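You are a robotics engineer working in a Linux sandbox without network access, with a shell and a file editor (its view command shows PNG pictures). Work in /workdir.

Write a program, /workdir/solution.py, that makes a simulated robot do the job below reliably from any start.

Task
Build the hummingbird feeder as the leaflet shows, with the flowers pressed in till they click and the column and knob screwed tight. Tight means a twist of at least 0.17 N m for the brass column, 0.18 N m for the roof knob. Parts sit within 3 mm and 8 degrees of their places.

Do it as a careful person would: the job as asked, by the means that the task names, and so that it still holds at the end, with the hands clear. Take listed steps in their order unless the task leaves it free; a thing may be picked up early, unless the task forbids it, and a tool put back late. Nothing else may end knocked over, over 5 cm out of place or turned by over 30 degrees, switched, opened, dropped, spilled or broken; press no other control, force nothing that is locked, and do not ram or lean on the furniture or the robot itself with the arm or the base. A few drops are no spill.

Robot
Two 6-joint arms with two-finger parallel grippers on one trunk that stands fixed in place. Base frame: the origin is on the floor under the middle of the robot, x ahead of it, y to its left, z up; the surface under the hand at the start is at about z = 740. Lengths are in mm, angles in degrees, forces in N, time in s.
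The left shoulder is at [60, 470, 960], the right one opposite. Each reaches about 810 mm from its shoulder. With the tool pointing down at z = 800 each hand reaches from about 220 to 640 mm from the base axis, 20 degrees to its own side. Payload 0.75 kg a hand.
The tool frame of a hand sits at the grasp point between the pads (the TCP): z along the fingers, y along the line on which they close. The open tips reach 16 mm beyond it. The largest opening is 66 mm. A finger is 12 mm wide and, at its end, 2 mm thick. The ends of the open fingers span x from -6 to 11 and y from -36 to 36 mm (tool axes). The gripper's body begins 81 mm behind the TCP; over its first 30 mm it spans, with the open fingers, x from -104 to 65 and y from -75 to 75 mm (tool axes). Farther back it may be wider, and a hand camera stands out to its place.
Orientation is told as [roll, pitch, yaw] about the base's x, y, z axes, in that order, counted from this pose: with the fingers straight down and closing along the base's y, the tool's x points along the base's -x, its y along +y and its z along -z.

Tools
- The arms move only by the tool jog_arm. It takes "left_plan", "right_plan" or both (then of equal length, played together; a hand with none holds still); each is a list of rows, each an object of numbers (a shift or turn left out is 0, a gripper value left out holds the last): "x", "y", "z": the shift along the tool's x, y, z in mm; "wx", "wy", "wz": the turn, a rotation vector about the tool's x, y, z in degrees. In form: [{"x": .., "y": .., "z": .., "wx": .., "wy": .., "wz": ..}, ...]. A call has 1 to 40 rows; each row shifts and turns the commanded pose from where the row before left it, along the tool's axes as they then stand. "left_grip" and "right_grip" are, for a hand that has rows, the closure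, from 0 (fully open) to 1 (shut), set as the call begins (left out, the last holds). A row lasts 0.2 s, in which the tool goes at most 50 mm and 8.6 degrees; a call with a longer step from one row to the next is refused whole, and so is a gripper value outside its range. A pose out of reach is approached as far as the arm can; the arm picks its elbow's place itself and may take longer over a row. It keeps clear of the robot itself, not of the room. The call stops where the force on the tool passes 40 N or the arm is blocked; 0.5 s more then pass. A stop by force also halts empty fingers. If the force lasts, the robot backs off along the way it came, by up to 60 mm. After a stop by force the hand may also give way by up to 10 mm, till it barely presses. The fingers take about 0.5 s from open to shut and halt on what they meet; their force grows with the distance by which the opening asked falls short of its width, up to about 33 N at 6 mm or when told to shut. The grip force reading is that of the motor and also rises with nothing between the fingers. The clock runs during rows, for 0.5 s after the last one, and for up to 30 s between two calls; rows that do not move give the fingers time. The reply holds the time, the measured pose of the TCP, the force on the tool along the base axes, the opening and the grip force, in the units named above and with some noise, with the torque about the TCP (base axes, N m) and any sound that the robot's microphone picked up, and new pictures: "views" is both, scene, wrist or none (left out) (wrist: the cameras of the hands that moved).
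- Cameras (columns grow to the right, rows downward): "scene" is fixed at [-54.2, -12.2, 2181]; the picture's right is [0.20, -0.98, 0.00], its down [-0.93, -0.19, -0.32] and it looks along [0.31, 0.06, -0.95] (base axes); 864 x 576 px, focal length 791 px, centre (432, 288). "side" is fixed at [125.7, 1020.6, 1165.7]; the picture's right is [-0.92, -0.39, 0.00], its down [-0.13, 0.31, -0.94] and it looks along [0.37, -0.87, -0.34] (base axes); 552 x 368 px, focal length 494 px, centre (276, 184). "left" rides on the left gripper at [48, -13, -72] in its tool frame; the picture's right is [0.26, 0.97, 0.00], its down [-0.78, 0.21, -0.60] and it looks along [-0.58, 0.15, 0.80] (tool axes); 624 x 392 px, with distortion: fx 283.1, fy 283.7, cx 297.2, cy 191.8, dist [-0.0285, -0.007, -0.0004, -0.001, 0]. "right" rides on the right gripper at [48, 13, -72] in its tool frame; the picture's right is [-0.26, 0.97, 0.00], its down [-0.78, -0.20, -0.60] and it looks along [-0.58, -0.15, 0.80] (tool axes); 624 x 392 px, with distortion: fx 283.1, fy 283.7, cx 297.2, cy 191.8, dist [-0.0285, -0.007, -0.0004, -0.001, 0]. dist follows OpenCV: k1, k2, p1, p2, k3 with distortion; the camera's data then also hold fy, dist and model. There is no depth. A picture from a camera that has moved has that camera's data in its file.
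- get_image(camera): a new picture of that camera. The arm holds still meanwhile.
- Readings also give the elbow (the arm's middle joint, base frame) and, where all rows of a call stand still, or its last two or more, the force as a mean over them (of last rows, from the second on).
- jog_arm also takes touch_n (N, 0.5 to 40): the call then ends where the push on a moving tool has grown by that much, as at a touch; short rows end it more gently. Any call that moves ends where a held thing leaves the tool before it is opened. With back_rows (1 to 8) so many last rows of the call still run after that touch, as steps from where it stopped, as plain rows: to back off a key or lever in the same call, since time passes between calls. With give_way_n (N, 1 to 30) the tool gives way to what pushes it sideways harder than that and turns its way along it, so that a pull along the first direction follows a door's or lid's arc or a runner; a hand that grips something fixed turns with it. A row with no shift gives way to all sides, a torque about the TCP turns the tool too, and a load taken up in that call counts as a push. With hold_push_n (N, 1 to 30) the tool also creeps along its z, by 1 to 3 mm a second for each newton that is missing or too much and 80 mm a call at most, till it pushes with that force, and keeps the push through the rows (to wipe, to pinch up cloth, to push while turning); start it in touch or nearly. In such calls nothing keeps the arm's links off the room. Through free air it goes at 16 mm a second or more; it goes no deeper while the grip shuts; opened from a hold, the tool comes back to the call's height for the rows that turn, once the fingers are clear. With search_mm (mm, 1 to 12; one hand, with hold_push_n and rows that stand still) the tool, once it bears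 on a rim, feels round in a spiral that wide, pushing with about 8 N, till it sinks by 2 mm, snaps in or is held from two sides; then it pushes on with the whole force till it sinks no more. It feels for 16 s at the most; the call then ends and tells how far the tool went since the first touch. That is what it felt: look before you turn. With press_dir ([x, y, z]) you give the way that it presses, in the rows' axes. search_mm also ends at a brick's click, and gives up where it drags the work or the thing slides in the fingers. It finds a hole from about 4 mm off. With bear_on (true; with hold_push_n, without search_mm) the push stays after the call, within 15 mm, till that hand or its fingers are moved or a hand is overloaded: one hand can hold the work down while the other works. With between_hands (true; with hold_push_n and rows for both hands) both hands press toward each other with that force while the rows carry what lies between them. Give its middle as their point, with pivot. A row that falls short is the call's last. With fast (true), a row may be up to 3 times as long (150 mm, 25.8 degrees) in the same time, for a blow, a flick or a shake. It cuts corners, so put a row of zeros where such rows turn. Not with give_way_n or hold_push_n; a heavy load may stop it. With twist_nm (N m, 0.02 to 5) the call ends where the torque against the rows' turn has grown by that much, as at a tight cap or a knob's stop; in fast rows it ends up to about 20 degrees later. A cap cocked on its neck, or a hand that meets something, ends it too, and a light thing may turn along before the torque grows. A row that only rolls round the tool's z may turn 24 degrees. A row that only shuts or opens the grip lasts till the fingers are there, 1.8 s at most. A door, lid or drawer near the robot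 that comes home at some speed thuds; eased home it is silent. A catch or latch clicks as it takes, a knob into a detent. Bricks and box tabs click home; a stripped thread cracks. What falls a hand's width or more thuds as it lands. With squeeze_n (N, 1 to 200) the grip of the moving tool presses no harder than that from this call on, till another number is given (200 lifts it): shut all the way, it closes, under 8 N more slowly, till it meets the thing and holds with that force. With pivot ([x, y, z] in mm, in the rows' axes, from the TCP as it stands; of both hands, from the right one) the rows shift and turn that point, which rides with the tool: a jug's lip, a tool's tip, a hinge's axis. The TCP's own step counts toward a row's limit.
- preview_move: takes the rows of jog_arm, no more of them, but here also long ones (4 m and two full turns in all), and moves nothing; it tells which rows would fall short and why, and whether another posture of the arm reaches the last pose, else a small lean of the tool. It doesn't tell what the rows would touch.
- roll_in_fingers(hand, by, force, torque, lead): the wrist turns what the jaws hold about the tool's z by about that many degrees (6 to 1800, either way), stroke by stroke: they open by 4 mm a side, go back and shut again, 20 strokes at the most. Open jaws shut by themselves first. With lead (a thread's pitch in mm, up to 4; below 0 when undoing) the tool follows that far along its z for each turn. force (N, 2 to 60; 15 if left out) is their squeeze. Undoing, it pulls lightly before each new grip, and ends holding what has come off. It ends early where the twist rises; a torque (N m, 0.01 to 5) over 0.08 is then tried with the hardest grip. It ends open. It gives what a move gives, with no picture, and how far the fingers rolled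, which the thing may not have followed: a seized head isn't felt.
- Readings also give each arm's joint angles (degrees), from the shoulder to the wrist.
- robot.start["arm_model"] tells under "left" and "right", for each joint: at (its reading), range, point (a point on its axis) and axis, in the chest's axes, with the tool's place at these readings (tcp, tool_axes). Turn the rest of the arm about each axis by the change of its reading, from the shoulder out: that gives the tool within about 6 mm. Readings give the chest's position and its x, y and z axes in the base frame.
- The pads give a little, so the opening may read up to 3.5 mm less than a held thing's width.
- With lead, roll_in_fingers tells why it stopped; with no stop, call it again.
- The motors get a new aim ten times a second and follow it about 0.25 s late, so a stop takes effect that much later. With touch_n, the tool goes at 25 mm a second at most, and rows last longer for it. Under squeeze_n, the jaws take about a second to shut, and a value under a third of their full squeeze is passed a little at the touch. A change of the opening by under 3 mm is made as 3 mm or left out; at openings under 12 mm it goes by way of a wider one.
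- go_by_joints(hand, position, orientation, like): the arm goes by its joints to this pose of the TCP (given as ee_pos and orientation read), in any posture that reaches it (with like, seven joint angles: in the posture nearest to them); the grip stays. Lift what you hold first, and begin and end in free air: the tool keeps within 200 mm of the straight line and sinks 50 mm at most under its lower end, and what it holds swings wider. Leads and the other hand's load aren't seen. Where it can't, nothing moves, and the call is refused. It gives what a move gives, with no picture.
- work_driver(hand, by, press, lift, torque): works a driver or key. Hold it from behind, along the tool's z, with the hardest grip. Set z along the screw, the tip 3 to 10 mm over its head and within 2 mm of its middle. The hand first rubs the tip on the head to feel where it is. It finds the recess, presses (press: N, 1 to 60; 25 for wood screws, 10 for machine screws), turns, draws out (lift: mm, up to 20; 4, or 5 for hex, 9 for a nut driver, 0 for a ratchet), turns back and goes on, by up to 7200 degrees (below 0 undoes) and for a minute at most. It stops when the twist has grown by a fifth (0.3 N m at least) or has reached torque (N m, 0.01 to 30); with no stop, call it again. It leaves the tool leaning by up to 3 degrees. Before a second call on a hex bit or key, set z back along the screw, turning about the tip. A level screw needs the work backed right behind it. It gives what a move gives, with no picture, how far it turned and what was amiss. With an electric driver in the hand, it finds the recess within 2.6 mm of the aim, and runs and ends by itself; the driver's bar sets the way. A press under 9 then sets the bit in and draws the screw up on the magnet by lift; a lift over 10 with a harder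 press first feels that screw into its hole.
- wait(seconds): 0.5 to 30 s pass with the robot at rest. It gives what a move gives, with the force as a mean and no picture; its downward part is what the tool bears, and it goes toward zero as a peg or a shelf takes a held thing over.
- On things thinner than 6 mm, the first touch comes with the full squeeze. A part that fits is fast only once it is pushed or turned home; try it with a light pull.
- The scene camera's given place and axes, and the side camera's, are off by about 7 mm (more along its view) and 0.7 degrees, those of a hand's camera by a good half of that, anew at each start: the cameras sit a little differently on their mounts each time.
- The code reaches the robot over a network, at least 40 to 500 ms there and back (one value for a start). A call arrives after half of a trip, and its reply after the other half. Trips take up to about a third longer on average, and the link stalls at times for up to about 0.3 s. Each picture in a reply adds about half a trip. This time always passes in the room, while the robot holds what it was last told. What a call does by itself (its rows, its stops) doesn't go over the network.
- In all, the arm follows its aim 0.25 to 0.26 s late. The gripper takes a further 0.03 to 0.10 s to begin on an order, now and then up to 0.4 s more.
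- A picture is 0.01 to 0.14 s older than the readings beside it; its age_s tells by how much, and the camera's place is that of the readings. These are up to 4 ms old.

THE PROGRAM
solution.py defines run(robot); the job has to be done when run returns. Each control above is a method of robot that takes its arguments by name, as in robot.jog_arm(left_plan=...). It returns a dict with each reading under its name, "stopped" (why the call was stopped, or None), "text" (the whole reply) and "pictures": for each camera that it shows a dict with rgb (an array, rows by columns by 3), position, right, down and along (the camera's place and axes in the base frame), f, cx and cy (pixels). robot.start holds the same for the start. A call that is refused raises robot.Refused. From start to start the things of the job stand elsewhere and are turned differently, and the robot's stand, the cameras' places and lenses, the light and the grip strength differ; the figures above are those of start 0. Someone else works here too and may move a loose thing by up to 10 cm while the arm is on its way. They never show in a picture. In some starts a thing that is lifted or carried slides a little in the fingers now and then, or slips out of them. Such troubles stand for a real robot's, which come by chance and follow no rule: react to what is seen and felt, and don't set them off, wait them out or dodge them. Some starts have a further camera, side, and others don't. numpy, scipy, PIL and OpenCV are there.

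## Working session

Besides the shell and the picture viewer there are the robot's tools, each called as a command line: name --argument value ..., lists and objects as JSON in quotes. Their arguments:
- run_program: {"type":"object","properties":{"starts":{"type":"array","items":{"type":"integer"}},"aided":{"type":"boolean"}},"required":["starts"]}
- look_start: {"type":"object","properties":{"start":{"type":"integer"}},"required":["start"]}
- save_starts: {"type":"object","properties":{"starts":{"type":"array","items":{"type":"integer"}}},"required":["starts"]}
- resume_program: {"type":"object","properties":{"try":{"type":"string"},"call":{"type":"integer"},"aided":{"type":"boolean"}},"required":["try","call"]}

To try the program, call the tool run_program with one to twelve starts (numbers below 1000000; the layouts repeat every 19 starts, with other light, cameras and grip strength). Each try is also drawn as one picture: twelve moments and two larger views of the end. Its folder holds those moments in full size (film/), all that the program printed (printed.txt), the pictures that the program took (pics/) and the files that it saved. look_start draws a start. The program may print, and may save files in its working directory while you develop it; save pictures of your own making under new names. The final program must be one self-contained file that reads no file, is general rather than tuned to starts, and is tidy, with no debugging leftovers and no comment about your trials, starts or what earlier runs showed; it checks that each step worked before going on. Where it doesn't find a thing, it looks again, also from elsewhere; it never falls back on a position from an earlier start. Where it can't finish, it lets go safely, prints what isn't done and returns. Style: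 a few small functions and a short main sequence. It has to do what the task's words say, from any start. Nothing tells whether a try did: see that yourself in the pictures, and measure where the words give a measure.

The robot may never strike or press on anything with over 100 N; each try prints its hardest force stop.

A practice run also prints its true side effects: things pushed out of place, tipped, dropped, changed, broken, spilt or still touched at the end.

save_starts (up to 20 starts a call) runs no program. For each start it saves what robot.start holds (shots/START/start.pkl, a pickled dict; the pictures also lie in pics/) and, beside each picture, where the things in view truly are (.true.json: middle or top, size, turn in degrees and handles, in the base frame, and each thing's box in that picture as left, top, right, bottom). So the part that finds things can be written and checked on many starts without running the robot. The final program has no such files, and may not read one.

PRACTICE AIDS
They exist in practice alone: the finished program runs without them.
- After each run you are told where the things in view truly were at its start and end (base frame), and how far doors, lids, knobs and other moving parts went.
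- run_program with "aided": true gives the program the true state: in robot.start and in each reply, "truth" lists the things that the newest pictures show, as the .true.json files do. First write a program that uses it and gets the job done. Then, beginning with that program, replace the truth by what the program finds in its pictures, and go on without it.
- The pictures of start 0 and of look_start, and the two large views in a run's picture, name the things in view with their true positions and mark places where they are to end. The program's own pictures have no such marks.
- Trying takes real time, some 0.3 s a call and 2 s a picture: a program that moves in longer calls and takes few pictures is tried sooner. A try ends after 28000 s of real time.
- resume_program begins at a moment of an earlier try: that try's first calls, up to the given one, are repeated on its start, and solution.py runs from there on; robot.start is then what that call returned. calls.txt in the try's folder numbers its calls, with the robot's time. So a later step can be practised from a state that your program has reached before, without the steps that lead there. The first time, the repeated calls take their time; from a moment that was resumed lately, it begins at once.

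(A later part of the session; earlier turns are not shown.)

```bash
cd /workdir && cat src/c_arm.py src/d_parts.py
```

```text
from b_vision import *  # BUILD


# ---------------------------------------------------------------- moving an arm

FINE = np.array([.04, .06, .06, .15, .1, .3])  # joint errors too small to chase
STIFFNESS = np.array([2.3, 4.8, 5.5, 1.8, 2.8, .5])  # of the joints, in N m a degree
SAG = np.array([1, 3, 3, 2, 2, 2])  # the most by which they give way to gravity
OPEN = 66.0
PAD = pose([3.5, 0, 8])  # the middle of the gripping pads, in the tool's frame


def box(xs, ys, zs):
    axes = [np.linspace(low, high, 2 + int((high - low) / 22)) for low, high in (xs, ys, zs)]
    return np.array(list(itertools.product(*axes)))


BODY = np.concatenate([box((-30, 34), (-75, 75), (-130, -81)), box((-104, -30), (-25, 25), (-160, -100)),
                       box((34, 68), (-22, 22), (-100, -70)), box((-30, 30), (-35, 35), (-230, -130))])
FINGER_POINTS = np.concatenate([line(np.array(FINGER[0][k], float), np.array(FINGER[0][k + 4], float), 8)[:, :3] for k in range(4)]
                               + [line(np.array([3.5, 2, 16]), np.array([-5, 28, -50]), 8)[:, :3], *FINGER])


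def fingers(width):
    return np.concatenate(both_fingers(FINGER_POINTS, width))


class Arm:
    """One arm: where it truly is, and commands that allow for its joints' friction."""

    def __init__(self, robot, side):
        self.robot, self.side, self.other = robot, side, None
        self.shoulder = np.array([60, 470 if side == 'left' else -470, 960.])
        self.errors = np.zeros(15)  # of the six joints, the camera's mount and the shoulder's place
        self.q = self.aim = np.array([0, 0, 90, 0, 90, 0.])
        self.slack = np.zeros(6)
        self.read(robot.start)
        self.forget_aim()
        self.stated_mount = inv(forward(self.shoulder, self.q)) @ camera_pose(robot.start['pictures'][side])
        self.load = self.hold = None  # the part in the hand and its pose in the tool's frame
        self.clicks = 0

    def tool(self, q=None):
        return forward(self.shoulder + self.errors[12:], (self.q if q is None else q) + self.errors[:6])

    def mount(self):
        return self.stated_mount @ untwist(self.errors[6:12])

    def solve(self, T, near=None):
        return backward(self.shoulder + self.errors[12:], T, self.q if near is None else near) - self.errors[:6]

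    def reach_left(self, T):
        return STRETCH - norm(T[:3, 3] - HAND * T[:3, 2] - self.shoulder - self.errors[12:])

    def friction(self, q):
        """How far each joint trails its command."""
        return np.array([.2, max(.4, .003 * (norm(forward(0 * UP, q)[:2, 3]) - 120)), .3, .2, .25, .25])

    def read(self, reply):
        turn = Rotation.from_euler('xyz', reply[self.side + '_orientation'], degrees=True).as_matrix()
        rough = np.delete(reply[self.side + '_joint angles'], 2) * np.where([1, 0, 0, 1, 0, 1], -np.sign(self.shoulder[1]), 1)
        q = backward(self.shoulder, pose(reply[self.side + '_ee_pos'], turn) @ DOWN, rough)
        self.slack, self.q = np.clip(self.slack - (q - self.q), -self.friction(q), self.friction(q)), q
        self.width, self.reply = reply[self.side + '_width'], reply

    def call(self, control, **options):
        try:
            reply = getattr(self.robot, control)(**options)
        except self.robot.Refused as refusal:
            self.forget_aim()
            raise Trouble(f'the robot refused: {refusal}')
        if self.side + '_ee_pos' in reply:
            self.read(reply)
            self.other.read(reply)
        self.robot.note(self, reply)  # DEV
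        self.clicks += 'snap' in reply['text'] or 'click' in reply['text']
        return reply

    def forget_aim(self):
        """To be called when the robot has set the command to where the hand is."""
        self.aim, self.slack = self.q, np.zeros(6)

    def rows_to(self, aim):
        """The rows that take the command to these joint angles."""
        A, B = forward(self.shoulder, self.aim), forward(self.shoulder, aim)
        x = twist(inv(A) @ B)
        n = 1 + int(max(norm(x[:3]) / 45, norm(x[3:]) / 8))
        stops = [untwist(x * k / n) for k in range(n + 1)]
        self.aim, self.slack = aim, self.slack + aim - self.aim
        return [dict(zip(('x', 'y', 'z', 'wx', 'wy', 'wz'), twist(inv(C) @ D).tolist())) for C, D in zip(stops, stops[1:])]

    def rows(self, goals, gain=1.0):
        """The rows that take the joints through these angles, each command leading its goal by the friction."""
        rows, last, lead, sag = [], self.q, self.slack, np.clip(self.aim - self.q - self.slack, -SAG, SAG)
        for goal in goals:
            way = goal - last
            needed = .8 * self.friction(goal) * np.tanh(way / FINE)
            lead = np.where((np.abs(way) > FINE) & (lead * np.sign(way) > np.abs(needed)), lead, needed)
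            rows += self.rows_to(last + gain * way + sag + lead)
            last = goal
        return rows

    def push(self, shift=(0, 0, 0), turn=(0, 0, 0), step=10.0, **options):
        """Shifts and turns the command in the base's axes, however the hand follows."""
        A = self.tool(self.aim)
        B = pose(A[:3, 3] + shift, turn) @ pose(turn=A[:3, :3])
        return self.jog([row for T in between(A, B, step) for row in self.rows_to(self.solve(T, self.aim))], **options)

    def yielding(self, force):
        """By how much the joints' command has to lead for the tip to exert a force."""
        travel = np.array([self.tip(self.tool(self.q + np.degrees(e) / 1000)) for e in np.eye(6)]) - self.tip(self.tool())
        return travel @ force / STIFFNESS

    def steer(self, aim):
        """Eases the command over to these joint angles."""
        self.jog([row for step in np.linspace(self.aim, aim, 4)[1:] for row in self.rows_to(step)])

    def press(self, force):
        """Presses straight down by so many newtons more."""
        self.steer(self.aim + self.yielding(-force * UP))

    def roll(self, angle, **options):
        """Turns the last joint alone, clockwise as the hand sees it."""
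        n = 1 + int(abs(angle) / (12 if options else 22))
        self.aim = self.aim + np.eye(6)[5] * angle
        self.jog([{'wz': float(angle / n)}] * n, **options)

    def force(self):
        return self.reply[self.side + '_wrist_force']

    def twist(self):
        """The torque that resists such a turn."""
        return -forward(self.shoulder, self.q)[:3, 2] @ self.reply[self.side + '_moment']

    def jog(self, rows, opening=None, **options):
        """Plays rows."""
        if opening is not None:
            options[self.side + '_grip'] = float(np.clip(1 - opening / OPEN, 0, 1))
        for k in range(0, len(rows), 40):
            reply = self.call('jog_arm', **{self.side + '_plan': rows[k:k + 40]}, **options)
            if reply['stopped'] or 'short' in reply['text'] or 'hold_push_n' in options:
                self.robot.remarks(reply) and print('  jog:', self.side, self.robot.remarks(reply)[:260])  # DEV
                self.forget_aim()
            if reply['stopped'] and not {'twist_nm', 'touch_n'} & set(options):
                raise Trouble(f"the {self.side} hand was stopped: {reply['stopped']}")

    def move(self, T, step=30.0, **options):
        """Goes straight to a pose of the tool."""
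        goals = [self.q]
        for P in between(self.tool(), T, step):
            goals.append(self.solve(P, goals[-1]))
        return self.jog(self.rows(goals[1:]), **options)

    def tip(self, T):
        """Where the load's origin, or else the middle of the pads, is with the tool at T."""
        return (T @ (self.hold if self.load else PAD))[:3, 3]

    def miss(self, T):
        """The shift of the tip and the turn, in the base's axes, by which the tool is off a pose."""
        now = self.tool()
        return np.r_[self.tip(now) - self.tip(T), twist(now @ inv(T))[3:]]

    def settle(self, T, across=.8, height=2.0, tries=6):
        """Corrects until the tip is this near to its place, or until something is in the way; returns the miss."""
        start = self.tool(self.aim)[:3, 3] - self.tool()[:3, 3]
        for _ in range(tries):
            miss = self.miss(T)
            near = norm(miss[:2]) < across and abs(miss[2]) < height and norm(miss[3:]) < across + .3
            landed = miss[2] > height and self.force()[2] > 9
            if near or landed or norm(self.tool(self.aim)[:3, 3] - self.tool()[:3, 3] - start) > 22 and norm(miss[:3]) > 2:
                break
            self.jog(self.rows([self.solve(T)], gain=.75))
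        return self.miss(T)[:3]

    def grip(self, opening, squeeze=200):
        self.jog([{}], opening=opening, squeeze_n=squeeze)

    def look(self):
        view = View(self, self.call('get_image', camera=self.side)['pictures'][self.side])
        view.others = [([Lump(c) for piece in FINGER for c in both_fingers(piece, self.other.width)] + [Lump(BODY)], self.other.tool())]
        return view

    def points(self, q, whole=True):
        """Points all over the forearm and the hand, in the base frame; the whole includes the fingers and the load."""
        T = self.tool(q)
        elbow = self.shoulder + apply(spin('z', q[0]) @ spin('y', q[1]), ELBOW)
        points = [apply(T, BODY), line(elbow, apply(T, -HAND * UP), 8)[:, :3] - 25 * UP]
        if whole:
            points += [apply(T, fingers(self.width))]
            points += [apply(T @ self.hold, self.load.kind.skin)] if self.load else []
        return np.concatenate(points)
from c_arm import *  # BUILD


# ---------------------------------------------------------------- the parts

class Kind:
    """A sort of part: its shape (origin in the middle of the underside), symmetry, colour, the height and width at
    which it is gripped, the tilts at which it can lie, and the turns that bring a pair of its faces across y."""

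    def __init__(self, name, solids, sides, colour, grip, width, tilts=(0,), faces=None):
        self.name, self.solids, self.sides, self.colour = name, solids, sides, np.array(colour, float)
        self.grip, self.width, self.tilts = grip, width, tilts
        self.faces = faces or np.arange(0, 360, 360 / (sides or 24))
        self.lying = next((tilt for tilt in tilts if tilt), 0)
        self.skin, self.core = np.concatenate([solid.skin for solid in solids]), np.concatenate([solid.core for solid in solids])
        self.height, self.radius = self.skin[:, 2].max(), norm(self.skin[:, :2], axis=1).max()
        self.small = self.radius < 20

    def with_flower(self, port):
        solids = [Solid(8, 5, 8, 17, '', at=port), Solid(14, 17, 14, 20, '', at=port)]
        return Kind(self.name, self.solids + solids, self.sides, self.colour, self.grip, self.width)

    def resting(self, tilt, yaw):
        """A pose on the table, with the middle of the part over the origin."""
        T = spin('z', yaw) @ spin('y', tilt) @ lift(-self.height / 2)
        return lift(TABLE - apply(T, self.skin)[:, 2].min()) @ T


def hub(bottom, top):
    return Solid(13, bottom, 13, top, 'tw', 4, hole=Solid(6.5, -1, 6.5, top, 't', 4))


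def cup(radius, height):
    return Solid(radius, 0, radius, height, 'bt', hole=Solid(radius - 3.5, 4, radius - 3.5, height, 't'))


def petal(at):
    solid = Solid(5.4, 24, 4.3, 26.6, 'bt', at=at)
    solid.fixed = solid.fixed[(solid.fixed[:, :2] - at) @ at > 0]
    return solid


PORTS = [(43, 0), (0, 43), (-43, 0), (0, -43)]
SPOKES = [Placed(Solid(2.5, 13, 2.5, 72, 'w'), lift(2.5) @ spin('z', angle) @ spin('y', 90)) for angle in (0, 90, 180, 270)]
POST, STUD = 152, 169.5
FOOT = Kind('foot', [Solid(59.6, 0, 59.6, 11.5, 'bt'), Solid(6, 11.5, 6, POST, 'tw', 4), Solid(3.6, POST, 3.6, STUD, 'tw')], 4, (58, 82, 29), 135, 12)
MOAT = Kind('ant moat', [cup(40, 20), hub(4, 34)], 4, (14, 45, 58), 28, 26)
SPACER = Kind('spacer', [Solid(15, 0, 15, 34, hole=Solid(8.8, -1, 8.8, 34, 't'))], 0, (150, 110, 40), 26, 30, (0, 90))
PERCH = Kind('perch ring', [Solid(78, 2.5, 78, 3, 't', hole=Solid(72, -1, 72, 3, 't')), hub(0, 20), *SPOKES], 4, (40, 32, 14), 16, 26)
BASIN = Kind('basin', [cup(61, 28), hub(4, 28)], 4, (152, 127, 80), 22, 26)
COVER = Kind('cover', [Solid(63, 0, 63, 5, 'bt'), hub(5, 20)] + [Solid(4.5, 2, 4.5, 5, 't', at=at) for at in PORTS], 4, (186, 44, 10), 16, 26)
ROOF = Kind('roof', [Solid(67.7, 0, 67.7, 3, 'bt'), Solid(67.7, 3, 13, 21, ''), Solid(13, 21, 13, 34, hole=Solid(4.5, 0, 4.5, 34, 't'))], 0, (48, 132, 63), 31, 26)
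FLOWER = Kind('flower', [Solid(3.6, 0, 3.6, 12, 'bw'), Solid(8, 12, 8, 24, 'bw'), *map(petal, ring(9, 0, 6)[:, :2]),
                         Solid(4, 26, 4, 27, 't', hole=Solid(1.5, 26, 1.5, 27, 't'))], 6, (225, 168, 42), 25, 27, (0, 65, 180), range(15, 360, 30))
COLUMN = Kind('column', [Solid(11, 0, 11, 55, sides=6), Solid(4, 0, 4, 9, 'b'), Solid(3.5, 55, 3.3, 83.5, 'tw')], 6, (180, 120, 8), 27, 23, (90, 0), range(30, 360, 60))
KNOB = Kind('knob', [Solid(8.8, 0, 8.8, 6, 'bw'), Solid(13.2, 6, 13.2, 17, sides=8), Solid(13.2, 17, 1.9, 30, 't', 8)], 8, (200, 46, 20), 14, 27, (0, 90, 139))
KINDS = [FOOT, MOAT, PERCH, BASIN, COVER, ROOF, SPACER, COLUMN, KNOB] + 4 * [FLOWER]


class Part:
    def __init__(self, kind, T):
        self.kind, self.pose = kind, T
        self.level = 0  # its height in the feeder

    @property
    def upturned(self):
        return self.kind is FLOWER and lean(self.pose) > 160

    @property
    def width(self):
        return 15 if self.upturned else self.kind.width

    def grasp(self, tilt):
        """A pose of the tool in the part's frame, with the fingers closing along y."""
        return lift(11 if self.upturned else self.kind.grip) @ spin('y', -tilt) @ DOWN @ inv(PAD)

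    def points(self):
        return apply(self.pose, self.kind.skin)

    def middle(self):
        return apply(self.pose, UP * self.kind.height / 2)
```

```bash
cd /workdir && cat src/d_search.py src/e_paths.py
```

```text
from d_parts import *  # BUILD


# ---------------------------------------------------------------- finding things

CELL, STEP = 2.0, 3.0
XS, YS = np.arange(170, 720, CELL), np.arange(-700, 660, CELL)
RIM = 42  # cells that are left out at the grid's border


def likeness(rgb, colour):
    """How well colours agree with one, from 0 to 1, whatever the light."""
    rgb, colour = rgb + 8., colour + 8.
    total = rgb.sum(-1)
    off = ((rgb / total[..., None] - colour / colour.sum()) ** 2).sum(-1) / .06 ** 2 + (np.log(total / colour.sum()) / .5) ** 2
    return 1 / (1 + off / 2)


def layer(views, height):
    """Lays the views on a level plane: gives their mean colour, the edges that they agree on, and their number.

    An edge is a complex number with twice the angle of its normal.
    """
    count = colour = slope = np.float32(0)
    for view in views:
        H = view.lens @ inv(view.camera)[:3] @ [[0, CELL, XS[0]], [CELL, 0, YS[0]], [0, 0, TABLE + height], [0, 0, 1]]
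        tone, seen = (cv2.warpPerspective(image, H, (len(YS), len(XS)), flags=cv2.INTER_LINEAR | cv2.WARP_INVERSE_MAP)
                      for image in (view.tone, view.clear))
        seen[np.hypot(XS[:, None] - view.eye[0], YS - view.eye[1]) > 1.6 * (view.eye[2] - TABLE - height)] = 0
        change = cv2.merge([cv2.Sobel(tone, -1, 0, 1), cv2.Sobel(tone, -1, 1, 0)])
        strength = np.sqrt(cv2.blur(np.einsum('ijk,ijk->ij', change, change), (3, 3)) + 600)
        count, colour, slope = count + seen, colour + tone * seen[..., None], slope + change * (seen / strength)[..., None]
    share = 1 / np.maximum(count, 1).astype(np.float32)[..., None]
    return (colour * share) ** 2 / 255, (((slope[..., :3] + 1j * slope[..., 3:]) * share) ** 2).sum(2), count


def gather(stack, points, weights):
    """The weighted mean of a stack of layers at some points, for every place of these points' origin on the grid."""
    total = 0
    for (x, y, z), weight in zip(points, weights):
        i, j, k = RIM + round(x / CELL), RIM + round(y / CELL), int(np.clip(round((z - TABLE) / STEP), 0, len(stack) - 1))
        total = total + weight * stack[k][i:i + len(XS) - 2 * RIM, j:j + len(YS) - 2 * RIM]
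    return total.real / len(points)


def fitness(kind, T, edges, colours):
    """How well a part's outline from above and its colour fit the layers, with the part at every cell of the grid."""
    eye = apply(inv(T), 1e5 * UP)
    lines = np.concatenate([solid.edges(eye) for solid in kind.solids])
    level = (np.abs(lines[:, 3:] @ T[2, :3]) < .7) & (apply(T, lines[:, :3])[:, 2] < TABLE + 45)
    lines = lines[level & ~hidden(kind.solids, lines[:, :3], eye)]
    lines, core = lines[::1 + len(lines) // 70], kind.core[kind.core[:, 2] < 80][::1 + len(kind.core) // 20]
    along = (lines[:, 3:] @ T[:2, :3].T @ [1, -1j]).astype(np.complex64)
    around = ring(min(80, max(kind.radius, kind.height / 3) + 9), TABLE + 8, 12)
    return (gather(edges, apply(T, lines[:, :3]), -along ** 2)
            + gather(colours, apply(T, core), [1.2] * len(core)) - gather(colours, around, [1] * 12))


def guesses(kind, layers, height, count, taken):
    """Likely places of a part that aren't taken, some for each way it can lie; for each place, the poses to try there."""
    edges, colours = [edges for colour, edges, n in layers], [likeness(colour, kind.colour).astype(np.float32) for colour, edges, n in layers]
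    groups = [[lift(rise) @ kind.resting(tilt, yaw) for rise in ((0, 8) if kind.small else (0,))
               for yaw in np.arange(0, 360 if tilt % 180 else 360 / (kind.sides or 360), 15)] for tilt in kind.tilts]
    scores = [np.array([fitness(kind, T, edges, colours) for T in poses]) for poses in groups]
    cells = np.stack(np.meshgrid(XS[RIM:-RIM], YS[RIM:-RIM], height, indexing='ij'), -1)[:, :, 0]

    def tries(near):
        options = [(score[near].max(), pose(cells[near][score[near].argmax()]) @ T) for score, T in zip(np.concatenate(scores), sum(groups, []))]
        return [T for score, T in sorted(options, key=first, reverse=True)]

    def places(best):
        for _ in range(60):
            distance = norm(cells - cells.reshape(-1, 3)[best.argmax()], axis=2)
            best[distance < kind.radius + 6] = -1
            yield tries(distance < 13)

    for score in scores:
        yield from itertools.islice((poses for poses in places(score.max(0)) if not clash(Part(kind, poses[0]), taken())), count)


def colour_match(kind, T, views):
    core = apply(T, kind.core)
    found = [likeness(sample(view.rgb, view.project(core)[None])[0], kind.colour)[view.sees(core)] for view in views]
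    return np.concatenate(found + [[0]]).mean()


def showing(views, kind, T):
    return [view for view in views if view.sees(apply(T, kind.core)).any() and norm(view.eye - T[:3, 3]) < 480]


def confirm(kind, T, views):
    """Fits a part to the views that show it; gives how well its edges and its colour agree, and its pose."""
    views, rock = showing(views, kind, T), 3 if kind.small else .5
    contrast, move = scan(kind.solids, T, views, shifts(8))
    score, T = fit(kind.solids, move @ T, pose(apply(move @ T, UP * kind.height / 2)), views, [3, 3, 2, rock, rock, 7])
    return score * np.sqrt(min(1, colour_match(kind, T, views) / .45) * min(1, contrast / (.2 if kind.small else .1))), T


def refit(kind, T, pivot, view, axes, spread, tips=(0,)):
    """Fits a part that may have shifted along two axes of a pivot, and tipped about its y axis; gives the score and the pose."""
    starts = []
    for yaw, tip in itertools.product((0, 15, -15, 30) if kind.sides > 4 else (0,), tips):
        guess, tipped = T @ spin('z', yaw), pivot @ spin('y', tip) @ inv(pivot)
        contrast, move = scan(kind.solids, tipped @ guess, [view], pivot @ shifts(7, axes) @ inv(pivot))
        starts.append((contrast - abs(tip) / 600, guess, twist(inv(pivot) @ move @ tipped @ pivot)))
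    fits = []
    for _, guess, start in [(0, T, 0)] + sorted(starts, key=first)[-5:]:
        score, found = fit(kind.solids, guess, pivot, [view], spread, start=start)
        fits.append((score - .015 * norm(twist(inv(pivot) @ found @ inv(guess) @ pivot) / spread), score, found))
    return max(fits, key=first)[1:]


def clash(part, others):
    """Whether a part would lie in the same place as one of the others."""
    inner = [apply(thing.pose, np.r_[thing.kind.core, np.outer(np.linspace(.1, .9, 7), UP * thing.kind.height)]) for thing in (part, *others)]
    return any(cKDTree(points).query(inner[0])[0].min() < 8 or norm(part.middle() - other.middle()) < other.kind.radius
               for other, points in zip(others, inner[1:]))


def identify(kind, poses, views):
    """The best fit from any of these poses, with its score."""
    views = showing(views, kind, poses[0])
    scans = sorted(((score, move @ T) for T in poses for score, move in [scan(kind.solids, T, views, shifts(10))]), key=first)
    score, T = max((confirm(kind, T, views) for score, T in scans[-4:]), key=first)
    return max([(score, T)] + [confirm(kind, T @ spin('z', side * 120 / kind.sides), views) for side in (-1, 1) if kind.sides], key=first)


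def search(kinds, views, known=(), height=0):
    """Finds parts of these kinds that lie at this height over the table, away from the known parts."""
    layers, found = [layer(views, height + rise) for rise in np.arange(0, 46, STEP)], list(known)
    search.options = []  # DEV
    for kind in dict.fromkeys(kinds):
        options, wanted = [], kinds.count(kind)
        for poses in guesses(kind, layers, height, 2 + wanted, lambda: found + [Part(kind, T) for score, T in options]):
            options.append(identify(kind, poses, views))
            if sum(score > .65 for score, T in options) >= wanted:
                break
        search.options += [(score, Part(kind, T)) for score, T in options]  # DEV
        for score, T in sorted(options, key=first, reverse=True):
            if wanted and score > .55 and not clash(Part(kind, T), found):
                found.append(Part(kind, T))
                found[-1].score = score  # DEV
                wanted -= 1
    return found[len(known):]


def without(view, parts):
    """The view with these parts covered up."""
    clear = view.clear.copy()
    for part, solid in ((part, solid) for part in parts for solid in part.kind.solids):
        pixels = view.project(apply(part.pose, solid.skin))
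        if np.abs(pixels).max() < 2000:
            cv2.fillConvexPoly(clear, cv2.convexHull(pixels.astype(np.int32)), 0)
    view = copy.copy(view)
    view.clear = cv2.erode(clear, np.ones((7, 7)))
    return view


def clutter(views, parts):
    """Points on whatever else stands on the table: edges that the views agree on, and patches of strong colour."""
    views, heights = [without(view, parts) for view in views], np.arange(-9, 100, STEP)
    strength = np.array([np.abs(cv2.blur(edges.real, (3, 3)) + 1j * cv2.blur(edges.imag, (3, 3))) * (count > 2.5) - 1 / np.maximum(count, 1)
                         for colour, edges, count in (layer(views, height) for height in heights)], np.float32)
    colour, edges, count = layer(views, 8)
    vivid = np.ptp(colour, axis=2) * (count > 1.5)
    vivid = cv2.morphologyEx(np.uint8(vivid > 42 + np.percentile(vivid[count > 3.5], 35)), cv2.MORPH_OPEN, np.ones((4, 4)))
    k, i, j = np.nonzero((strength > .25) & (strength >= maximum_filter(strength, (9, 1, 1))))
    points, strength, votes = np.c_[XS[i], YS[j], TABLE + heights[k]], strength[k, i, j], 0
    kept = (heights[k] > 12) & (cv2.distanceTransform(1 - vivid, cv2.DIST_L2, 3)[i, j] * CELL < heights[k] - 12)
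    for view in views:
        u, v = np.clip(view.project(points), 0, view.size - 1).astype(int).T
        best = np.zeros_like(view.clear)
        np.maximum.at(best, (v, u), strength)
        votes = votes + view.clear[v, u] * np.where(strength > .85 * cv2.dilate(best, np.ones((3, 3)))[v, u], 1, -1.5)
    points, (i, j) = points[kept & (votes >= 3)], np.nonzero(vivid[::2, ::2])
    return np.r_[points[cKDTree(points).query_ball_point(points, 7, return_length=True) >= 7], np.c_[XS[2 * i], YS[2 * j], 0 * i + TABLE + 7]]
from d_search import *  # BUILD


# ---------------------------------------------------------------- finding a way

USUAL = np.array([0, 0, 90, 0, 60, 0])
CRUISE = 800.0  # the loose parts are lower than this


def heading(arm, point, tilt=0.0, swing=0.0, roll=0.0):
    """The tool at a point: tilted from straight down to point away from the shoulder, swung sideways, rolled about itself."""
    point = np.array(point, float)
    return pose(point) @ spin('z', bearing(point - arm.shoulder) + swing) @ spin('y', -tilt) @ DOWN @ spin('z', roll + swing)


def facing(arm, point, distance, *angles):
    """The pose from which the hand's camera sees a point well."""
    return heading(arm, point, *angles) @ pose([.3 * distance, 0, -distance])


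def steady(q):
    """Whether the wrist is well away from being straight and from the shoulder's axis, where small moves take large turns."""
    wrist = apply(forward(0 * UP, q), -HAND * UP)
    return q[4] > 15 and abs(q[3]) < 100 and norm(wrist[:2]) > 110


def strain(arm, T):
    """How awkward a pose is for an arm: 0 if it is easy, infinite if it is out of reach."""
    spare = arm.reach_left(T)
    if spare < 7 or T[2, 2] > -.3:
        return np.inf
    q = arm.solve(T, USUAL)
    if (q < LOWEST).any() or (q > HIGHEST).any() or not steady(q):
        return np.inf
    return max(0, 45 - spare) ** 2 / 60 + max(0, 35 - q[4]) + max(0, abs(q[5]) - 60) / 10 + max(0, abs(q[3]) - 45) / 10


class Room:
    """What a moving hand has to keep away from."""

    def __init__(self, job, arm, but=None):
        self.arm, self.wall, self.floor, self.failed = arm, job.wall, job.floor, job.failed
        self.things = cKDTree(np.concatenate([job.clutter] + [part.points() for part in job.loose + job.built if part not in (arm.load, arm.other.load, but)]))
        self.partner = cKDTree(arm.other.points(arm.other.q))

    def gap(self, points):
        return min(60, self.things.query(points, distance_upper_bound=60)[0].min())

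    def wall_gap(self, points):
        """The room left to the leaflets, which lean back, and to the robot's stand."""
        x, z = points[:, 0], points[:, 2]
        return min((self.wall + .25 * (z - TABLE) - x).min(), np.maximum(x - 200, z - 880).min())

    def gaps(self, points):
        """The room left to the things, the other arm, the floor of this move and the walls."""
        return np.array([self.gap(points), min(90, self.partner.query(points, distance_upper_bound=90)[0].min()) - 25,
                         points[:, 2].min() - self.floor, self.wall_gap(points)])

    def hardship(self, T, width, above):
        """How awkward and how cramped it is for the hand to come down to a pose, and whether that has failed before."""
        cost = strain(self.arm, T)
        if cost == np.inf:
            return cost
        tips, body = apply(T, fingers(width)), self.arm.points(self.arm.solve(T, USUAL), whole=False)
        near = [min(self.gap(points), points[:, 2].min() - TABLE + spare) for points, spare in ((tips, 9), (body, 5))]
        return (max(cost, strain(self.arm, lift(above) @ T)) + 1.5 * max(0, 11 - near[0]) ** 2 + .2 * max(0, 26 - near[1]) ** 2
                + .2 * max(0, 10 - self.wall_gap(body)) ** 2 + 25 * sum(norm((T - F) * [70, 70, 70, 1]) < 25 for F in self.failed))

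    def raised(self, T, height, pull):
        """A pose at this height over T, drawn toward the shoulder as far as the reach demands and by `pull` more."""
        T = lift(max(0, height - T[2, 3])) @ T
        wrist = T[:3, 3] - HAND * T[:3, 2] - self.arm.shoulder
        excess = norm(wrist[:2]) - np.sqrt((STRETCH - 15) ** 2 - wrist[2] ** 2)
        return pose(-unit(wrist * [1, 1, 0]) * (max(0, excess) + pull)) @ T

    def way(self, goal):
        """Joint angles that lead from where the arm is to a pose."""
        arm, start, found = self.arm, self.arm.tool(), []
        if arm.reach_left(goal) < 0 or goal[2, 2] > -.2:
            raise Trouble(f'the {arm.side} hand does not reach that far')
        end = arm.solve(goal, USUAL)
        enough = np.minimum(25, np.minimum(self.gaps(arm.points(arm.q)), self.gaps(arm.points(end))) - 2)
        for pulls, height in itertools.product(((0, 0), (0, 80), (80, 0), (90, 90), (180, 180)), (0, 880, 940, 1000, 1060, 1120)):
            over = [self.raised(T, height, pull) for T, pull in zip((start, goal), pulls)]
            stops = [arm.q, arm.solve(over[0]), arm.solve(over[1], end), end]
            if (height or any(pulls)) and not all(map(steady, stops[1:3])):
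                continue
            path = [q for a, b in zip(stops, stops[1:]) for q in np.linspace(a, b, 2 + int(np.abs((b - a) * [1, 1, 1, .5, .5, .4]).max() / 3))[1:]]
            found.append(((self.gaps(np.concatenate([arm.points(q) for q in path])) - enough).min(), path))
            if found[-1][0] >= 0:
                break
        spare, path = max(found, key=first)
        if spare < -10:
            raise Trouble(f'no free way for the {arm.side} hand')
        return path


# ---------------------------------------------------------------- choosing grasps and places

TILTS = np.arange(-180, 180, 5)
RELAY = 40  # the cost of putting a part down to grip it anew


def turned(T, sides):
    return [T @ spin('z', angle) for angle in np.arange(0, 360, 360 / (sides or 24))]


def facets(kind, T):
    """A part's frame, turned about its axis in all the ways in which the fingers can close along y."""
    if 25 < lean(T) < 160:
        return turned(T @ spin('z', bearing(T[2, :2])), 2)
    return [T @ spin('z', angle) for angle in kind.faces]


def lane(job, sites):
    """The foot's way from where it is to each of these sites."""
    now = job.foot.pose[:2, 3]
    return now + np.linspace(0, 1, 15)[:, None, None] * (sites - now)


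def leeway(job, kind, spots, sites):
    """How much farther than needed a part at these spots is from the feeder at these sites, and from its way there."""
    to_site, to_lane = norm(spots - sites, axis=1), norm(spots - lane(job, sites), axis=2)
    size = max(kind.radius, kind.height / 2)
    needed = {MOAT: 105, SPACER: 110, PERCH: 146}.get(kind, 130 if kind.small else kind.radius + 86)
    return np.minimum(to_site - needed, to_lane.min(0) + 1 - np.minimum(size + 72, np.maximum(to_lane[0], size + 60)))


def building_site(job):
    """Where the feeder is best built: both hands reach it, one of them from straight above, and little is in the way."""
    sites = np.array([job.foot.pose[:2, 3], *itertools.product(np.arange(job.edge + 65, job.wall - 75, 5), range(-200, 201, 5))])
    far = np.array([norm(sites - arm.shoulder[:2], axis=1) for arm in job.arms])
    room = cKDTree(job.clutter[:, :2]).query(lane(job, sites))[0]
    cost = (np.maximum(0, far.min(0) - 512) ** 2 / 8 + np.maximum(0, far.max(0) - 630) ** 2 / 100 + norm(sites - sites[0], axis=1) / 10
            + 3 * np.maximum(0, np.minimum(72, room[0]) - room.min(0)) ** 2)
    for part in job.loose:
        spare = leeway(job, part.kind, part.middle()[:2], sites)
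        cost += np.where(spare < 0, 20 if part.kind is FLOWER else 30, np.maximum(0, 15 - spare) / 2)
    print('  site', sites[0], '->', sites[cost.argmin()], far[:, cost.argmin()].round(), cost.min().round(), 'room', room[:, cost.argmin()].min().round())  # DEV
    return sites[cost.argmin()]


def free_places(job, part):
    """A few places on the table, well apart, where a part can be put down."""
    kind, size = part.kind, max(part.kind.radius, part.kind.height / 2)
    others = np.concatenate([job.clutter] + [other.points() for other in job.loose + job.built if other is not part])
    spots = np.array(list(itertools.product(np.arange(job.edge + size + 15, job.wall - size - 30, 10), range(-450, 451, 10))))
    room = np.minimum(cKDTree(others[:, :2]).query(spots)[0] - size, leeway(job, kind, spots, job.site[None]) + 5)
    merit, places = np.where(room > 12, np.minimum(room, 60) - norm(spots - job.site, axis=1) / 12, -np.inf), []
    while len(places) < 7 and merit.max() > -np.inf:
        places.append(pose([*spots[merit.argmax()], 0]))
        merit[norm(spots - places[-1][:2, 3], axis=1) < 80] = -np.inf
    return places


def rests(job, part, tilts):
    """Ways to put a part down at these tilts, each given as the frames in which it can be gripped there."""
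    kind = part.kind
    return [facets(kind, place @ kind.resting(tilt, yaw)) if tilt else turned(place @ kind.resting(0, 0), 12)
            for place in free_places(job, part) for tilt in tilts for yaw in (range(0, 360, 45) if tilt else [0])]


def plan(job, part, goals, above, preference=lambda tilts: abs(tilts) / 5):
    """The arm to take a part with, the tool's poses for taking it and for delivering it, and whether that is at one of the goals.

    If no grasp serves well both where the part lies and at a goal, it is first brought to a free place on the table.
    """
    kind, rooms = part.kind, [Room(job, arm, but=part) for arm in job.arms]

    def costs(frames, above):
        table = np.array([[[room.hardship(F @ part.grasp(tilt), part.width + 9, above) for F in frames] for tilt in TILTS] for room in rooms])
        return table.min(2), np.array(frames)[table.argmin(2)]

    (here, frames), (there, ends) = costs(facets(kind, part.pose), 40), costs(goals, above)
    there += preference(TILTS)
    routes = [(here + there, ends)]
    if (here + there).min() > here.min() + there.min() + RELAY and part in job.loose:
        stops = [costs(rest, 35) for rest in rests(job, part, {0, kind.lying * (lean(part.pose) > 25)})]
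        onward = [(cost + there).min() for cost, stop in stops]
        onward = [min([last] + [(cost + other).min() + RELAY + rest for (other, _), rest in zip(stops, onward)]) for (cost, _), last in zip(stops, onward)]
        routes += [(here + cost + RELAY + rest, stop) for (cost, stop), rest in zip(stops, onward)]
    total, goals = min(routes, key=lambda route: route[0].min())
    best = np.unravel_index(total.argmin(), total.shape)
    if total[best] > 400:
        raise Trouble(f'no way to grasp the {kind.name}')
    arm, grasp = job.arms[best[0]], part.grasp(TILTS[best[1]])
    print('  plan', kind.name, arm.side, 'tilt', TILTS[best[1]], 'final' if goals is ends else 'RELAY', goals[best][:3, 3].round(), 'cost %.0f here %.0f' % (total[best], here[best]))  # DEV
    return arm, frames[best] @ grasp, goals[best] @ grasp, goals is ends


def vantage(job, arm, point, distance, tilts, side):
    """A pose from which this arm looks at a point, swung about so far to one side, with the hand clear of everything."""
    room, options = Room(job, arm), []
    for tilt, swing, back in itertools.product(tilts, range(-60, 61, 15), (0, 40, 90, 160, 250)):
        T = facing(arm, point, distance + back, tilt, swing, -swing)
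        if strain(arm, T) < np.inf:
            options.append((strain(arm, T) + (swing - side) ** 2 / 80 + back / 3 + 2 * max(0, 30 - room.gaps(arm.points(arm.solve(T, USUAL))).min()), T))
    return min(options, key=first, default=(0, None))[1]
```

```bash
cd /workdir && cat src/f_job.py src/g_steps.py
```

```text
from e_paths import *  # BUILD


# ---------------------------------------------------------------- knowing where things are

SURVEY = [((400, -30), 20, 0, 0), ((490, 70), 27, 28, 55), ((340, 110), 20, -90, -60), ((400, 200), 18, 75, 100), ((520, 260), 27, -22, -30),
          ((350, 330), -10, 0, -100), ((450, 400), 24, -65, 40), ((500, 500), 21, 45, -45), ((360, 500), -8, 0, 10)]


class Job:
    """The arms, and what is known of the table: the parts, loose or built into the feeder, and what else stands there."""

    def __init__(self, robot):
        self.robot = robot
        self.arms = left, right = Arm(robot, 'left'), Arm(robot, 'right')
        left.other, right.other = right, left
        self.loose, self.built, self.clutter = [], [], np.zeros((1, 3))
        self.foot = self.site = self.busy = None  # busy is the part that was last reached for
        self.edge, self.wall, self.floor = 300.0, 590.0, 915.0
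        self.slot = []  # where the busy part is to go: poses up its post or hole and on top of that, in the foot's frame
        self.flowers = []  # the poses of those that have clicked, in the cover's frame
        self.failed = []  # poses of the tool from which a step went wrong

    def travel(self, arm, T, **options):
        arm.jog(arm.rows(Room(self, arm).way(T)), **options)
        if norm(arm.miss(T)[:3]) > 40:
            raise Trouble(f'the {arm.side} hand did not get there')

    def park(self, arm):
        T = heading(arm, (330, .9 * arm.shoulder[1], 1020))
        if norm(arm.miss(T)) > 40:
            self.travel(arm, T)

    def look_at(self, arm, point, distance, tilts, side=0):
        """A view of a point from this arm, in a list that is empty if it can't get there."""
        T = vantage(self, arm, point, distance, tilts, side)
        if T is None:
            return []
        self.travel(arm, T)
        return [arm.look()]

    def watch(self, arm, point):
        """Views of a point from two sides."""
        return [view for side in (-45, 45) for view in self.look_at(arm, point, 120, [45, 55], side)]

    def survey(self, offset=0):
        """Views of the whole table."""
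        views = []
        for arm in self.arms:
            self.park(arm.other)
            side = np.sign(arm.shoulder[1])
            for (x, y), tilt, swing, roll in SURVEY:
                T = facing(arm, (x - offset, side * (y + offset), TABLE), 270, tilt, side * swing, side * roll)
                while Room(self, arm).gap(apply(T, fingers(OPEN))) < 30:
                    T = T @ lift(-20)
                self.travel(arm, T)
                views.append(arm.look())
        return views

    def take_stock(self, views):
        """Finds all the parts, and sets the heights so that they stand on the table."""
        parts = search(KINDS, views)
        if len(parts) < len(KINDS):
            return False
        sag = np.median([part.pose[2, 3] for part in parts if part.kind.radius > 30]) - TABLE
        for arm in self.arms:
            arm.errors[14] -= sag
        for view in views:
            view.locate()
        for part in parts:
            part.pose = lift(-sag) @ part.pose
        self.foot, self.built, self.loose = parts[0], parts[:1], parts[1:]
        self.clutter, self.floor, self.site = clutter(views, parts), CRUISE, self.foot.pose[:2, 3]
        self.edge = min(part.middle()[0] for part in parts) - 20
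        self.wall = max(part.points()[:, 0].max() for part in parts) + 20
        return True

    def next_part(self, kind):
        """The loose part of this kind that is nearest to the feeder."""
        return min((part for part in self.loose if part.kind is kind), key=lambda part: norm(part.middle() - self.foot.middle()))

    def line_up(self, shift=HERE):
        """Sets the feeder's parts upright on one axis, each at its level; gives them as one shape."""
        x, y = (shift @ self.foot.pose)[:2, 3]
        for part in self.built:
            part.pose = pose([x, y, TABLE + part.level], bearing((shift @ part.pose)[:, 0]) * UP)
        return [Placed(solid, part.pose) for part in self.built for solid in part.kind.solids]

    def track(self, views, play=1.0, reach=7):
        """Corrects the poses of the feeder's parts and of the load, as the hand of the first view sees them; gives their scores."""
        arm = views[0].arm
        load = [(arm.load.kind.solids, arm.tool() @ arm.hold)] if arm.load else []
        self.line_up(scan(self.line_up(), HERE, views, shifts(reach), load)[1])
        axis = lift(self.built[-1].level) @ pose(self.foot.pose[:3, 3])

        def place(x):
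            (slip, *moves), own = x[:-4 * len(self.built)].reshape(-1, 6), x[-4 * len(self.built):].reshape(-1, 4)
            whole, *others = (axis @ untwist(move) @ inv(axis) for move in moves)
            poses = [whole @ part.pose @ pose(play[:3], spin('z', play[3])[:3, :3]) for part, play in zip(self.built, own)]
            poses += [views[0].tool @ PAD @ untwist(slip) @ inv(PAD) @ arm.hold for _ in load]
            return [poses] + [[other @ T for T in poses] for other in others]

        spread = [1, .4, 1, .5, 1.5, .5] + [3, 3, 1.2, .2, .2, 2] + [2, 2, 1.5, .25, .25, .25] * len(views[1:]) + [.25, .25, .3, 2.5] * len(self.built)
        spread[-2] = play
        x, scores = adjust([part.kind.solids for part in self.built] + [solids for solids, T in load], views, place, spread)
        print('  track', x[6:12], 'other', *[x[6 * k + 6:6 * k + 9] for k in range(1, len(views))], 'hold', x[:6] if load else '', 'top', x[-4:].round(1), scores)  # DEV
        if np.sort(scores[:len(self.built)])[-2:].mean() < .4:
            raise Trouble('the feeder is not where it was')
        poses = place(x)[0]
        for part, T in zip(self.built, poses):
            part.pose = T
        if load:
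            arm.hold = inv(views[0].tool) @ poses[-1]
        return scores

    def track_turned(self, views):
        """The same, after the topmost part has been turned."""
        self.line_up()
        top = self.built[-1]
        if top.kind.sides > 4:
            yaws = turned(top.pose, 4 * top.kind.sides)[:4]
            top.pose = max((fit(top.kind.solids, T, T, views[:1], [1.5, 1.5, 1.5, .2, .2, 6]) for T in yaws), key=first)[1]
        return self.track(views, play=2)

    def check_top(self, views):
        """Makes sure that the topmost part is at its level."""
        score, top = self.track_turned(views)[-1], self.built[-1]
        print('  top', round(score, 2), round(colour_match(top.kind, top.pose, views), 2), (top.pose[2, 3] - self.foot.pose[2, 3] - top.level).round(1))  # DEV
        if score < .3 or colour_match(top.kind, top.pose, views) < .12 or top.pose[2, 3] - self.foot.pose[2, 3] - top.level > 3:
            raise Trouble(f'the {top.kind.name} does not sit at its place')

    def add(self, part, level, views):
        """Counts a part as built in, if it is seen to be at its level."""
        self.built.append(part)
        part.level = level
        try:
            self.check_top(views)
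        except Trouble:
            self.built.pop()
            raise
        self.loose.remove(part)

    def engaged(self, T):
        """Whether the busy part, at this pose, is on its post or in its hole."""
        return any(norm((self.foot.pose @ place - T)[:3, 3]) < 4.5 for place in self.slot[:-1]) and lean(T) < 15

    def views_round(self, point, distance, angles):
        """Views of a point from each arm that is near enough, at these tilts and swings."""
        views = []
        for arm in self.arms:
            if norm((point - arm.shoulder)[:2]) < 760:
                self.park(arm.other)
                views += [view for tilt, side in angles for view in self.look_at(arm, point, distance, [tilt, tilt + 10], side)]
        return views

    def find_feeder(self):
        """Looks for the feeder round where it was."""
        views, solids = self.views_round(self.foot.middle(), 230, [(35, 0)]), self.line_up()
        near = [pose([x, y, 0]) for x, y in itertools.product(range(-120, 121, 24), repeat=2)]
        near = sorted(((score, shift @ T) for T in near for score, shift in [scan(solids, T, views, shifts(15))]), key=first)[-3:]
        axis = self.foot.pose
        score, shift = max((fit(solids, T @ axis @ spin('z', yaw) @ inv(axis), T @ axis, views, [5, 5, .1, .1, .1, 8], sigmas=(5, 4, 3, 2, 1.5, 1, 1))
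                            for score, T in near for yaw in range(-30, 31, 15)), key=first)
        print('  found feeder', (shift @ axis)[:3, 3], twist(shift)[5].round(), round(score, 2))  # DEV
        if score > .35:
            self.line_up(shift)
        self.track(views)

    def spot(self, part, views):
        """The pose of a part in these views, if they show it: in its slot, on the table, or astray on the cover."""
        score, T = max((confirm(part.kind, self.foot.pose @ T, views) for T in self.slot), key=first, default=(0, None))
        print('  on the feeder?', round(score, 2))  # DEV
        if score > .45:
            return T
        others = [other for other in self.loose if other is not part]
        found = search([part.kind], views, others + self.built)
        cover = next((other for other in self.built if other.kind.name == 'cover'), None)
        if cover and part.kind.small and not found:
            flowers = [Part(FLOWER, cover.pose @ seat) for seat in self.flowers]
            found = [stray for stray in search([part.kind], views, others + flowers, cover.level + 5)
                     if norm((stray.middle() - cover.middle())[:2]) < cover.kind.radius]
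        print('  found', [(p.kind.name, p.pose[:3, 3], round(lean(p.pose)), round(p.score, 2)) for p in found], 'of', np.round([s for s, p in search.options], 2))  # DEV
        return lift(max(0, TABLE - 1 - found[0].points()[:, 2].min())) @ found[0].pose if found else None

    def find(self, part):
        """Looks for a part round where it was last, round the feeder, and all over the table."""
        places = [part.middle()] * int(norm((part.middle() - self.foot.middle())[:2]) > 60) + [self.built[-1].middle()]
        close = (self.views_round(place, 200, [(0, 0), (30, -45), (30, 45)]) for place in places)
        for views in itertools.chain(close, map(self.survey, (0, 20))):
            self.shots = views  # DEV
            T = self.spot(part, views)
            if T is not None:
                part.pose = T
                return
        raise Trouble(f'the {part.kind.name} is nowhere to be seen')
from f_job import *  # BUILD


# ---------------------------------------------------------------- handling parts

def nearest(poses, T):
    """The pose that is turned most like T."""
    return min(poses, key=lambda other: norm((other - T)[:3, :3]))


def gripped_facet(part, T):
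    return max(facets(part.kind, part.pose), key=lambda F: F[:3, 1] @ T[:3, 1])


def look_closely(job, arm, part):
    view, kind = arm.look(), part.kind
    if part in job.built:
        return job.track([view])
    score, T = refit(kind, part.pose, pose(part.middle()), view, (0, 1), [4, 4, .7, .5, .5, 5])
    print('  seen', twist(inv(part.pose) @ T), round(score, 2), round(colour_match(kind, T, [view]), 2))  # DEV
    if score < .45 or colour_match(kind, T, [view]) < .12:
        raise Trouble(f'the {kind.name} is not where it was')
    part.pose = T


def reach_for(job, arm, part, T):
    """Looks at a part from close by, and brings the open fingers round it, at about the pose T; gives that pose as corrected."""
    job.busy, grasp = part, inv(gripped_facet(part, T)) @ T
    back = next((back for back in (65, 50, 40) if strain(arm, T @ lift(-back)) < np.inf), 30)
    job.park(arm.other)
    job.travel(arm, T @ lift(-back), opening=OPEN)
    look_closely(job, arm, part)
    T = gripped_facet(part, T) @ grasp
    roomy = part.kind.small and Room(job, arm, but=part).gap(apply(T, fingers(part.width + 20))) > 8
    job.failed.append(T)
    arm.move(T @ lift(-25), opening=part.width + (20 if roomy else 9))
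    arm.settle(T @ lift(-25), 1.2, 4)
    arm.move(T @ lift(-14), step=6)
    arm.settle(T @ lift(-14), 1.5, 4)
    arm.move(T, step=5)
    if norm(arm.settle(T, height=1.5)) > 6:
        raise Trouble(f'something keeps the fingers from the {part.kind.name}')
    return T


def take_hold(job, arm, part, T):
    """Grips a part; gives its pose in the tool's frame, as it was meant to be."""
    T = reach_for(job, arm, part, T)
    arm.grip(0)
    print('  gripped', arm.width, arm.miss(T)[:3])  # DEV
    hold = inv(T) @ part.pose
    arm.load, arm.hold, arm.clicks = part, untwist(twist(inv(arm.tool()) @ T) * [1, 0, 1, 0, 1, 0]) @ hold, 0
    check_width(arm)
    job.failed.pop()
    return hold


def check_width(arm):
    if not -5.5 < arm.width - arm.load.width < 3.5:
        raise Trouble(f'the {arm.load.kind.name} is not in the fingers')


def check_hold(arm, least=.4):
    """Looks at how the load sits in the fingers; gives that view."""
    check_width(arm)
    view, pad = arm.look(), arm.tool() @ PAD
    score, T = refit(arm.load.kind, arm.tool() @ arm.hold, pad, view, (0, 2), [2, .3, 2, .5, 3, .5], tips=range(-32, 33, 8))
    print('  hold', twist(inv(pad) @ T @ inv(arm.hold) @ PAD), round(score, 2), arm.width)  # DEV
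    if score < least:
        raise Trouble(f'the {arm.load.kind.name} has shifted in the fingers')
    arm.hold = inv(arm.tool()) @ T
    return view


def withdraw(arm):
    arm.move(arm.tool() @ lift(-min(45, arm.reach_left(arm.tool()) * 1.8)), step=15)
    arm.grip(OPEN)


def release(arm):
    """Opens the fingers a little, and draws them back."""
    arm.load.pose, arm.load = arm.tool() @ arm.hold, None
    arm.grip(arm.width + 11)
    withdraw(arm)


def peck(arm, T, depth):
    """Sets the load down lightly at T; gives the height at which it came to rest. If it didn't sink this deep, it is raised again."""
    arm.settle(lift(4) @ T, .6, tries=4)
    hover = arm.aim
    arm.move(lift(-2) @ T, step=2)
    heights = [arm.miss(T)[2]]
    log = [arm.miss(T)[:3].round(1)]  # DEV
    while heights[-1] > -depth and (len(heights) < 4 or heights[-2] - heights[-1] > .7) and arm.force()[2] < 14:
        arm.press(2.5)
        heights.append(arm.miss(T)[2])
        log.append(arm.miss(T)[:3].round(1))  # DEV
    print('   peck', *log, arm.force())  # DEV
    check_width(arm)
    if heights[-1] > -depth:
        arm.steer(hover + arm.yielding(4 * UP))
    return heights[-1]


def feel_in(arm, T, depth):
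    """Pecks round T in a spiral; tells whether the load went in."""
    arm.move(lift(6) @ T, step=4)
    rise = 0
    for k in range(10):
        height = peck(arm, pose(.5 * k ** .5 * spin('z', 137.5 * k)[:3, 0] + rise * UP) @ T, depth)
        rise += max(0, height)
        if height <= -depth or rise > 8:
            break
    return height <= -depth


def set_down(job, arm, goal):
    """Puts the load on the table."""
    part = arm.load
    job.travel(arm, lift(35) @ goal @ inv(arm.hold))
    check_hold(arm, least=0)
    T = goal @ inv(arm.hold)
    arm.settle(lift(8) @ T, 1.2, 3)
    for height in (2, -1, -4):
        arm.move(lift(height) @ T, step=2)
        if arm.miss(T)[2] > height + 2:
            break
    print('  set down', arm.miss(T), arm.force())  # DEV
    release(arm)
    part.pose = lift(goal[2, 3] - part.pose[2, 3]) @ part.pose


def put_aside(job, arm):
    """Puts the load down on a free place, or back where it was."""
    kind, room = arm.load.kind, Room(job, arm)
    goals = [arm.load.pose] + [place @ kind.resting(tilt, yaw) @ spin('z', side) for place in free_places(job, arm.load)
                               for tilt in {0, kind.lying} for yaw in range(0, 360, 15) for side in (range(0, 360, 30) if tilt else [0])]
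    set_down(job, arm, min(goals, key=lambda goal: room.hardship(goal @ inv(arm.hold), arm.width + 10, 35)))


def pick_up(job, part, goals, above):
    """Lifts a part; gives the arm, where to bring it, and whether that is one of the goals."""
    arm, T, end, final = plan(job, part, goals, above)
    goal = end @ take_hold(job, arm, part, T)
    arm.move(lift(45) @ arm.tool())
    check_width(arm)
    return arm, goal, final


def fetch(job, part, goals, above):
    """Takes a part so that it can be brought to one of the goals; gives the arm and that goal."""
    for _ in range(5):
        upturned = part.upturned
        arm, goal, final = pick_up(job, part, sum(rests(job, part, [100]), []) if upturned else goals, 35 if upturned else above)
        if final and not upturned:
            return arm, goal
        set_down(job, arm, goal)
        if upturned:
            job.find(part)
    raise Trouble(f'the {part.kind.name} does not come to hand')


def insert(job, part, base, seats, entries, depth):
    """Brings a part over one of some seats on a part of the feeder, and gets it in this deep at each height where they meet.

    Gives the arm and the seat.
    """
    if job.engaged(part.pose):
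        arm, T, _, _ = plan(job, part, [part.pose], 10)
        take_hold(job, arm, part, T)
        return arm, nearest(seats, inv(base.pose) @ part.pose)
    arm, goal = fetch(job, part, [lift(8) @ base.pose @ seat for seat in seats], entries[-1] + 28)
    seat = nearest(seats, inv(base.pose) @ goal)
    job.slot = [inv(job.foot.pose) @ base.pose @ lift(height) @ seat for height in [*range(0, entries[-1] - 4, 5), entries[-1]]]
    job.travel(arm, lift(entries[-1] + 36) @ base.pose @ seat @ inv(arm.hold))
    for _ in range(3):
        views = [check_hold(arm)] + job.watch(arm.other, (base.pose @ seat)[:3, 3] + (entries[-1] + 10) * UP)
        job.shots = views  # DEV
        job.track(views)
        seat = nearest(seats, inv(base.pose) @ arm.tool() @ arm.hold)
        T = base.pose @ seat @ inv(arm.hold)
        arm.settle(lift(entries[-1] + 28) @ T, 1.2, 4)
        if all(feel_in(arm, lift(entry) @ T, depth) for entry in entries):
            return arm, seat
        arm.move(lift(entries[-1] + 36) @ T, step=5)
    raise Trouble(f'the {part.kind.name} does not go in')


def drag(arm, goal):
    """Slides the heavy foot over the table, taking about half of its weight."""
    start = arm.tool()
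    for _ in range(12):
        if arm.force()[2] < -8 or arm.miss(start)[2] > 2:
            break
        arm.push(4 * UP)
    for _ in range(40):
        miss = -arm.miss(goal @ inv(arm.hold))
        print('   drag', miss.round(1), arm.force(), arm.width)  # DEV
        if norm(miss[:2]) < 4 and abs(miss[5]) < 3:
            break
        share = min(.8, 25 / norm(miss[:2]), 12 / abs(miss[5]))
        arm.push([*miss[:2] * share, min(0, miss[2] + 2) / 2], miss[5] * share * UP, step=4)
    arm.slack = np.zeros(6)
    arm.push(arm.tool()[:3, 3] - arm.tool(arm.aim)[:3, 3] + 5 * UP, step=5)
```

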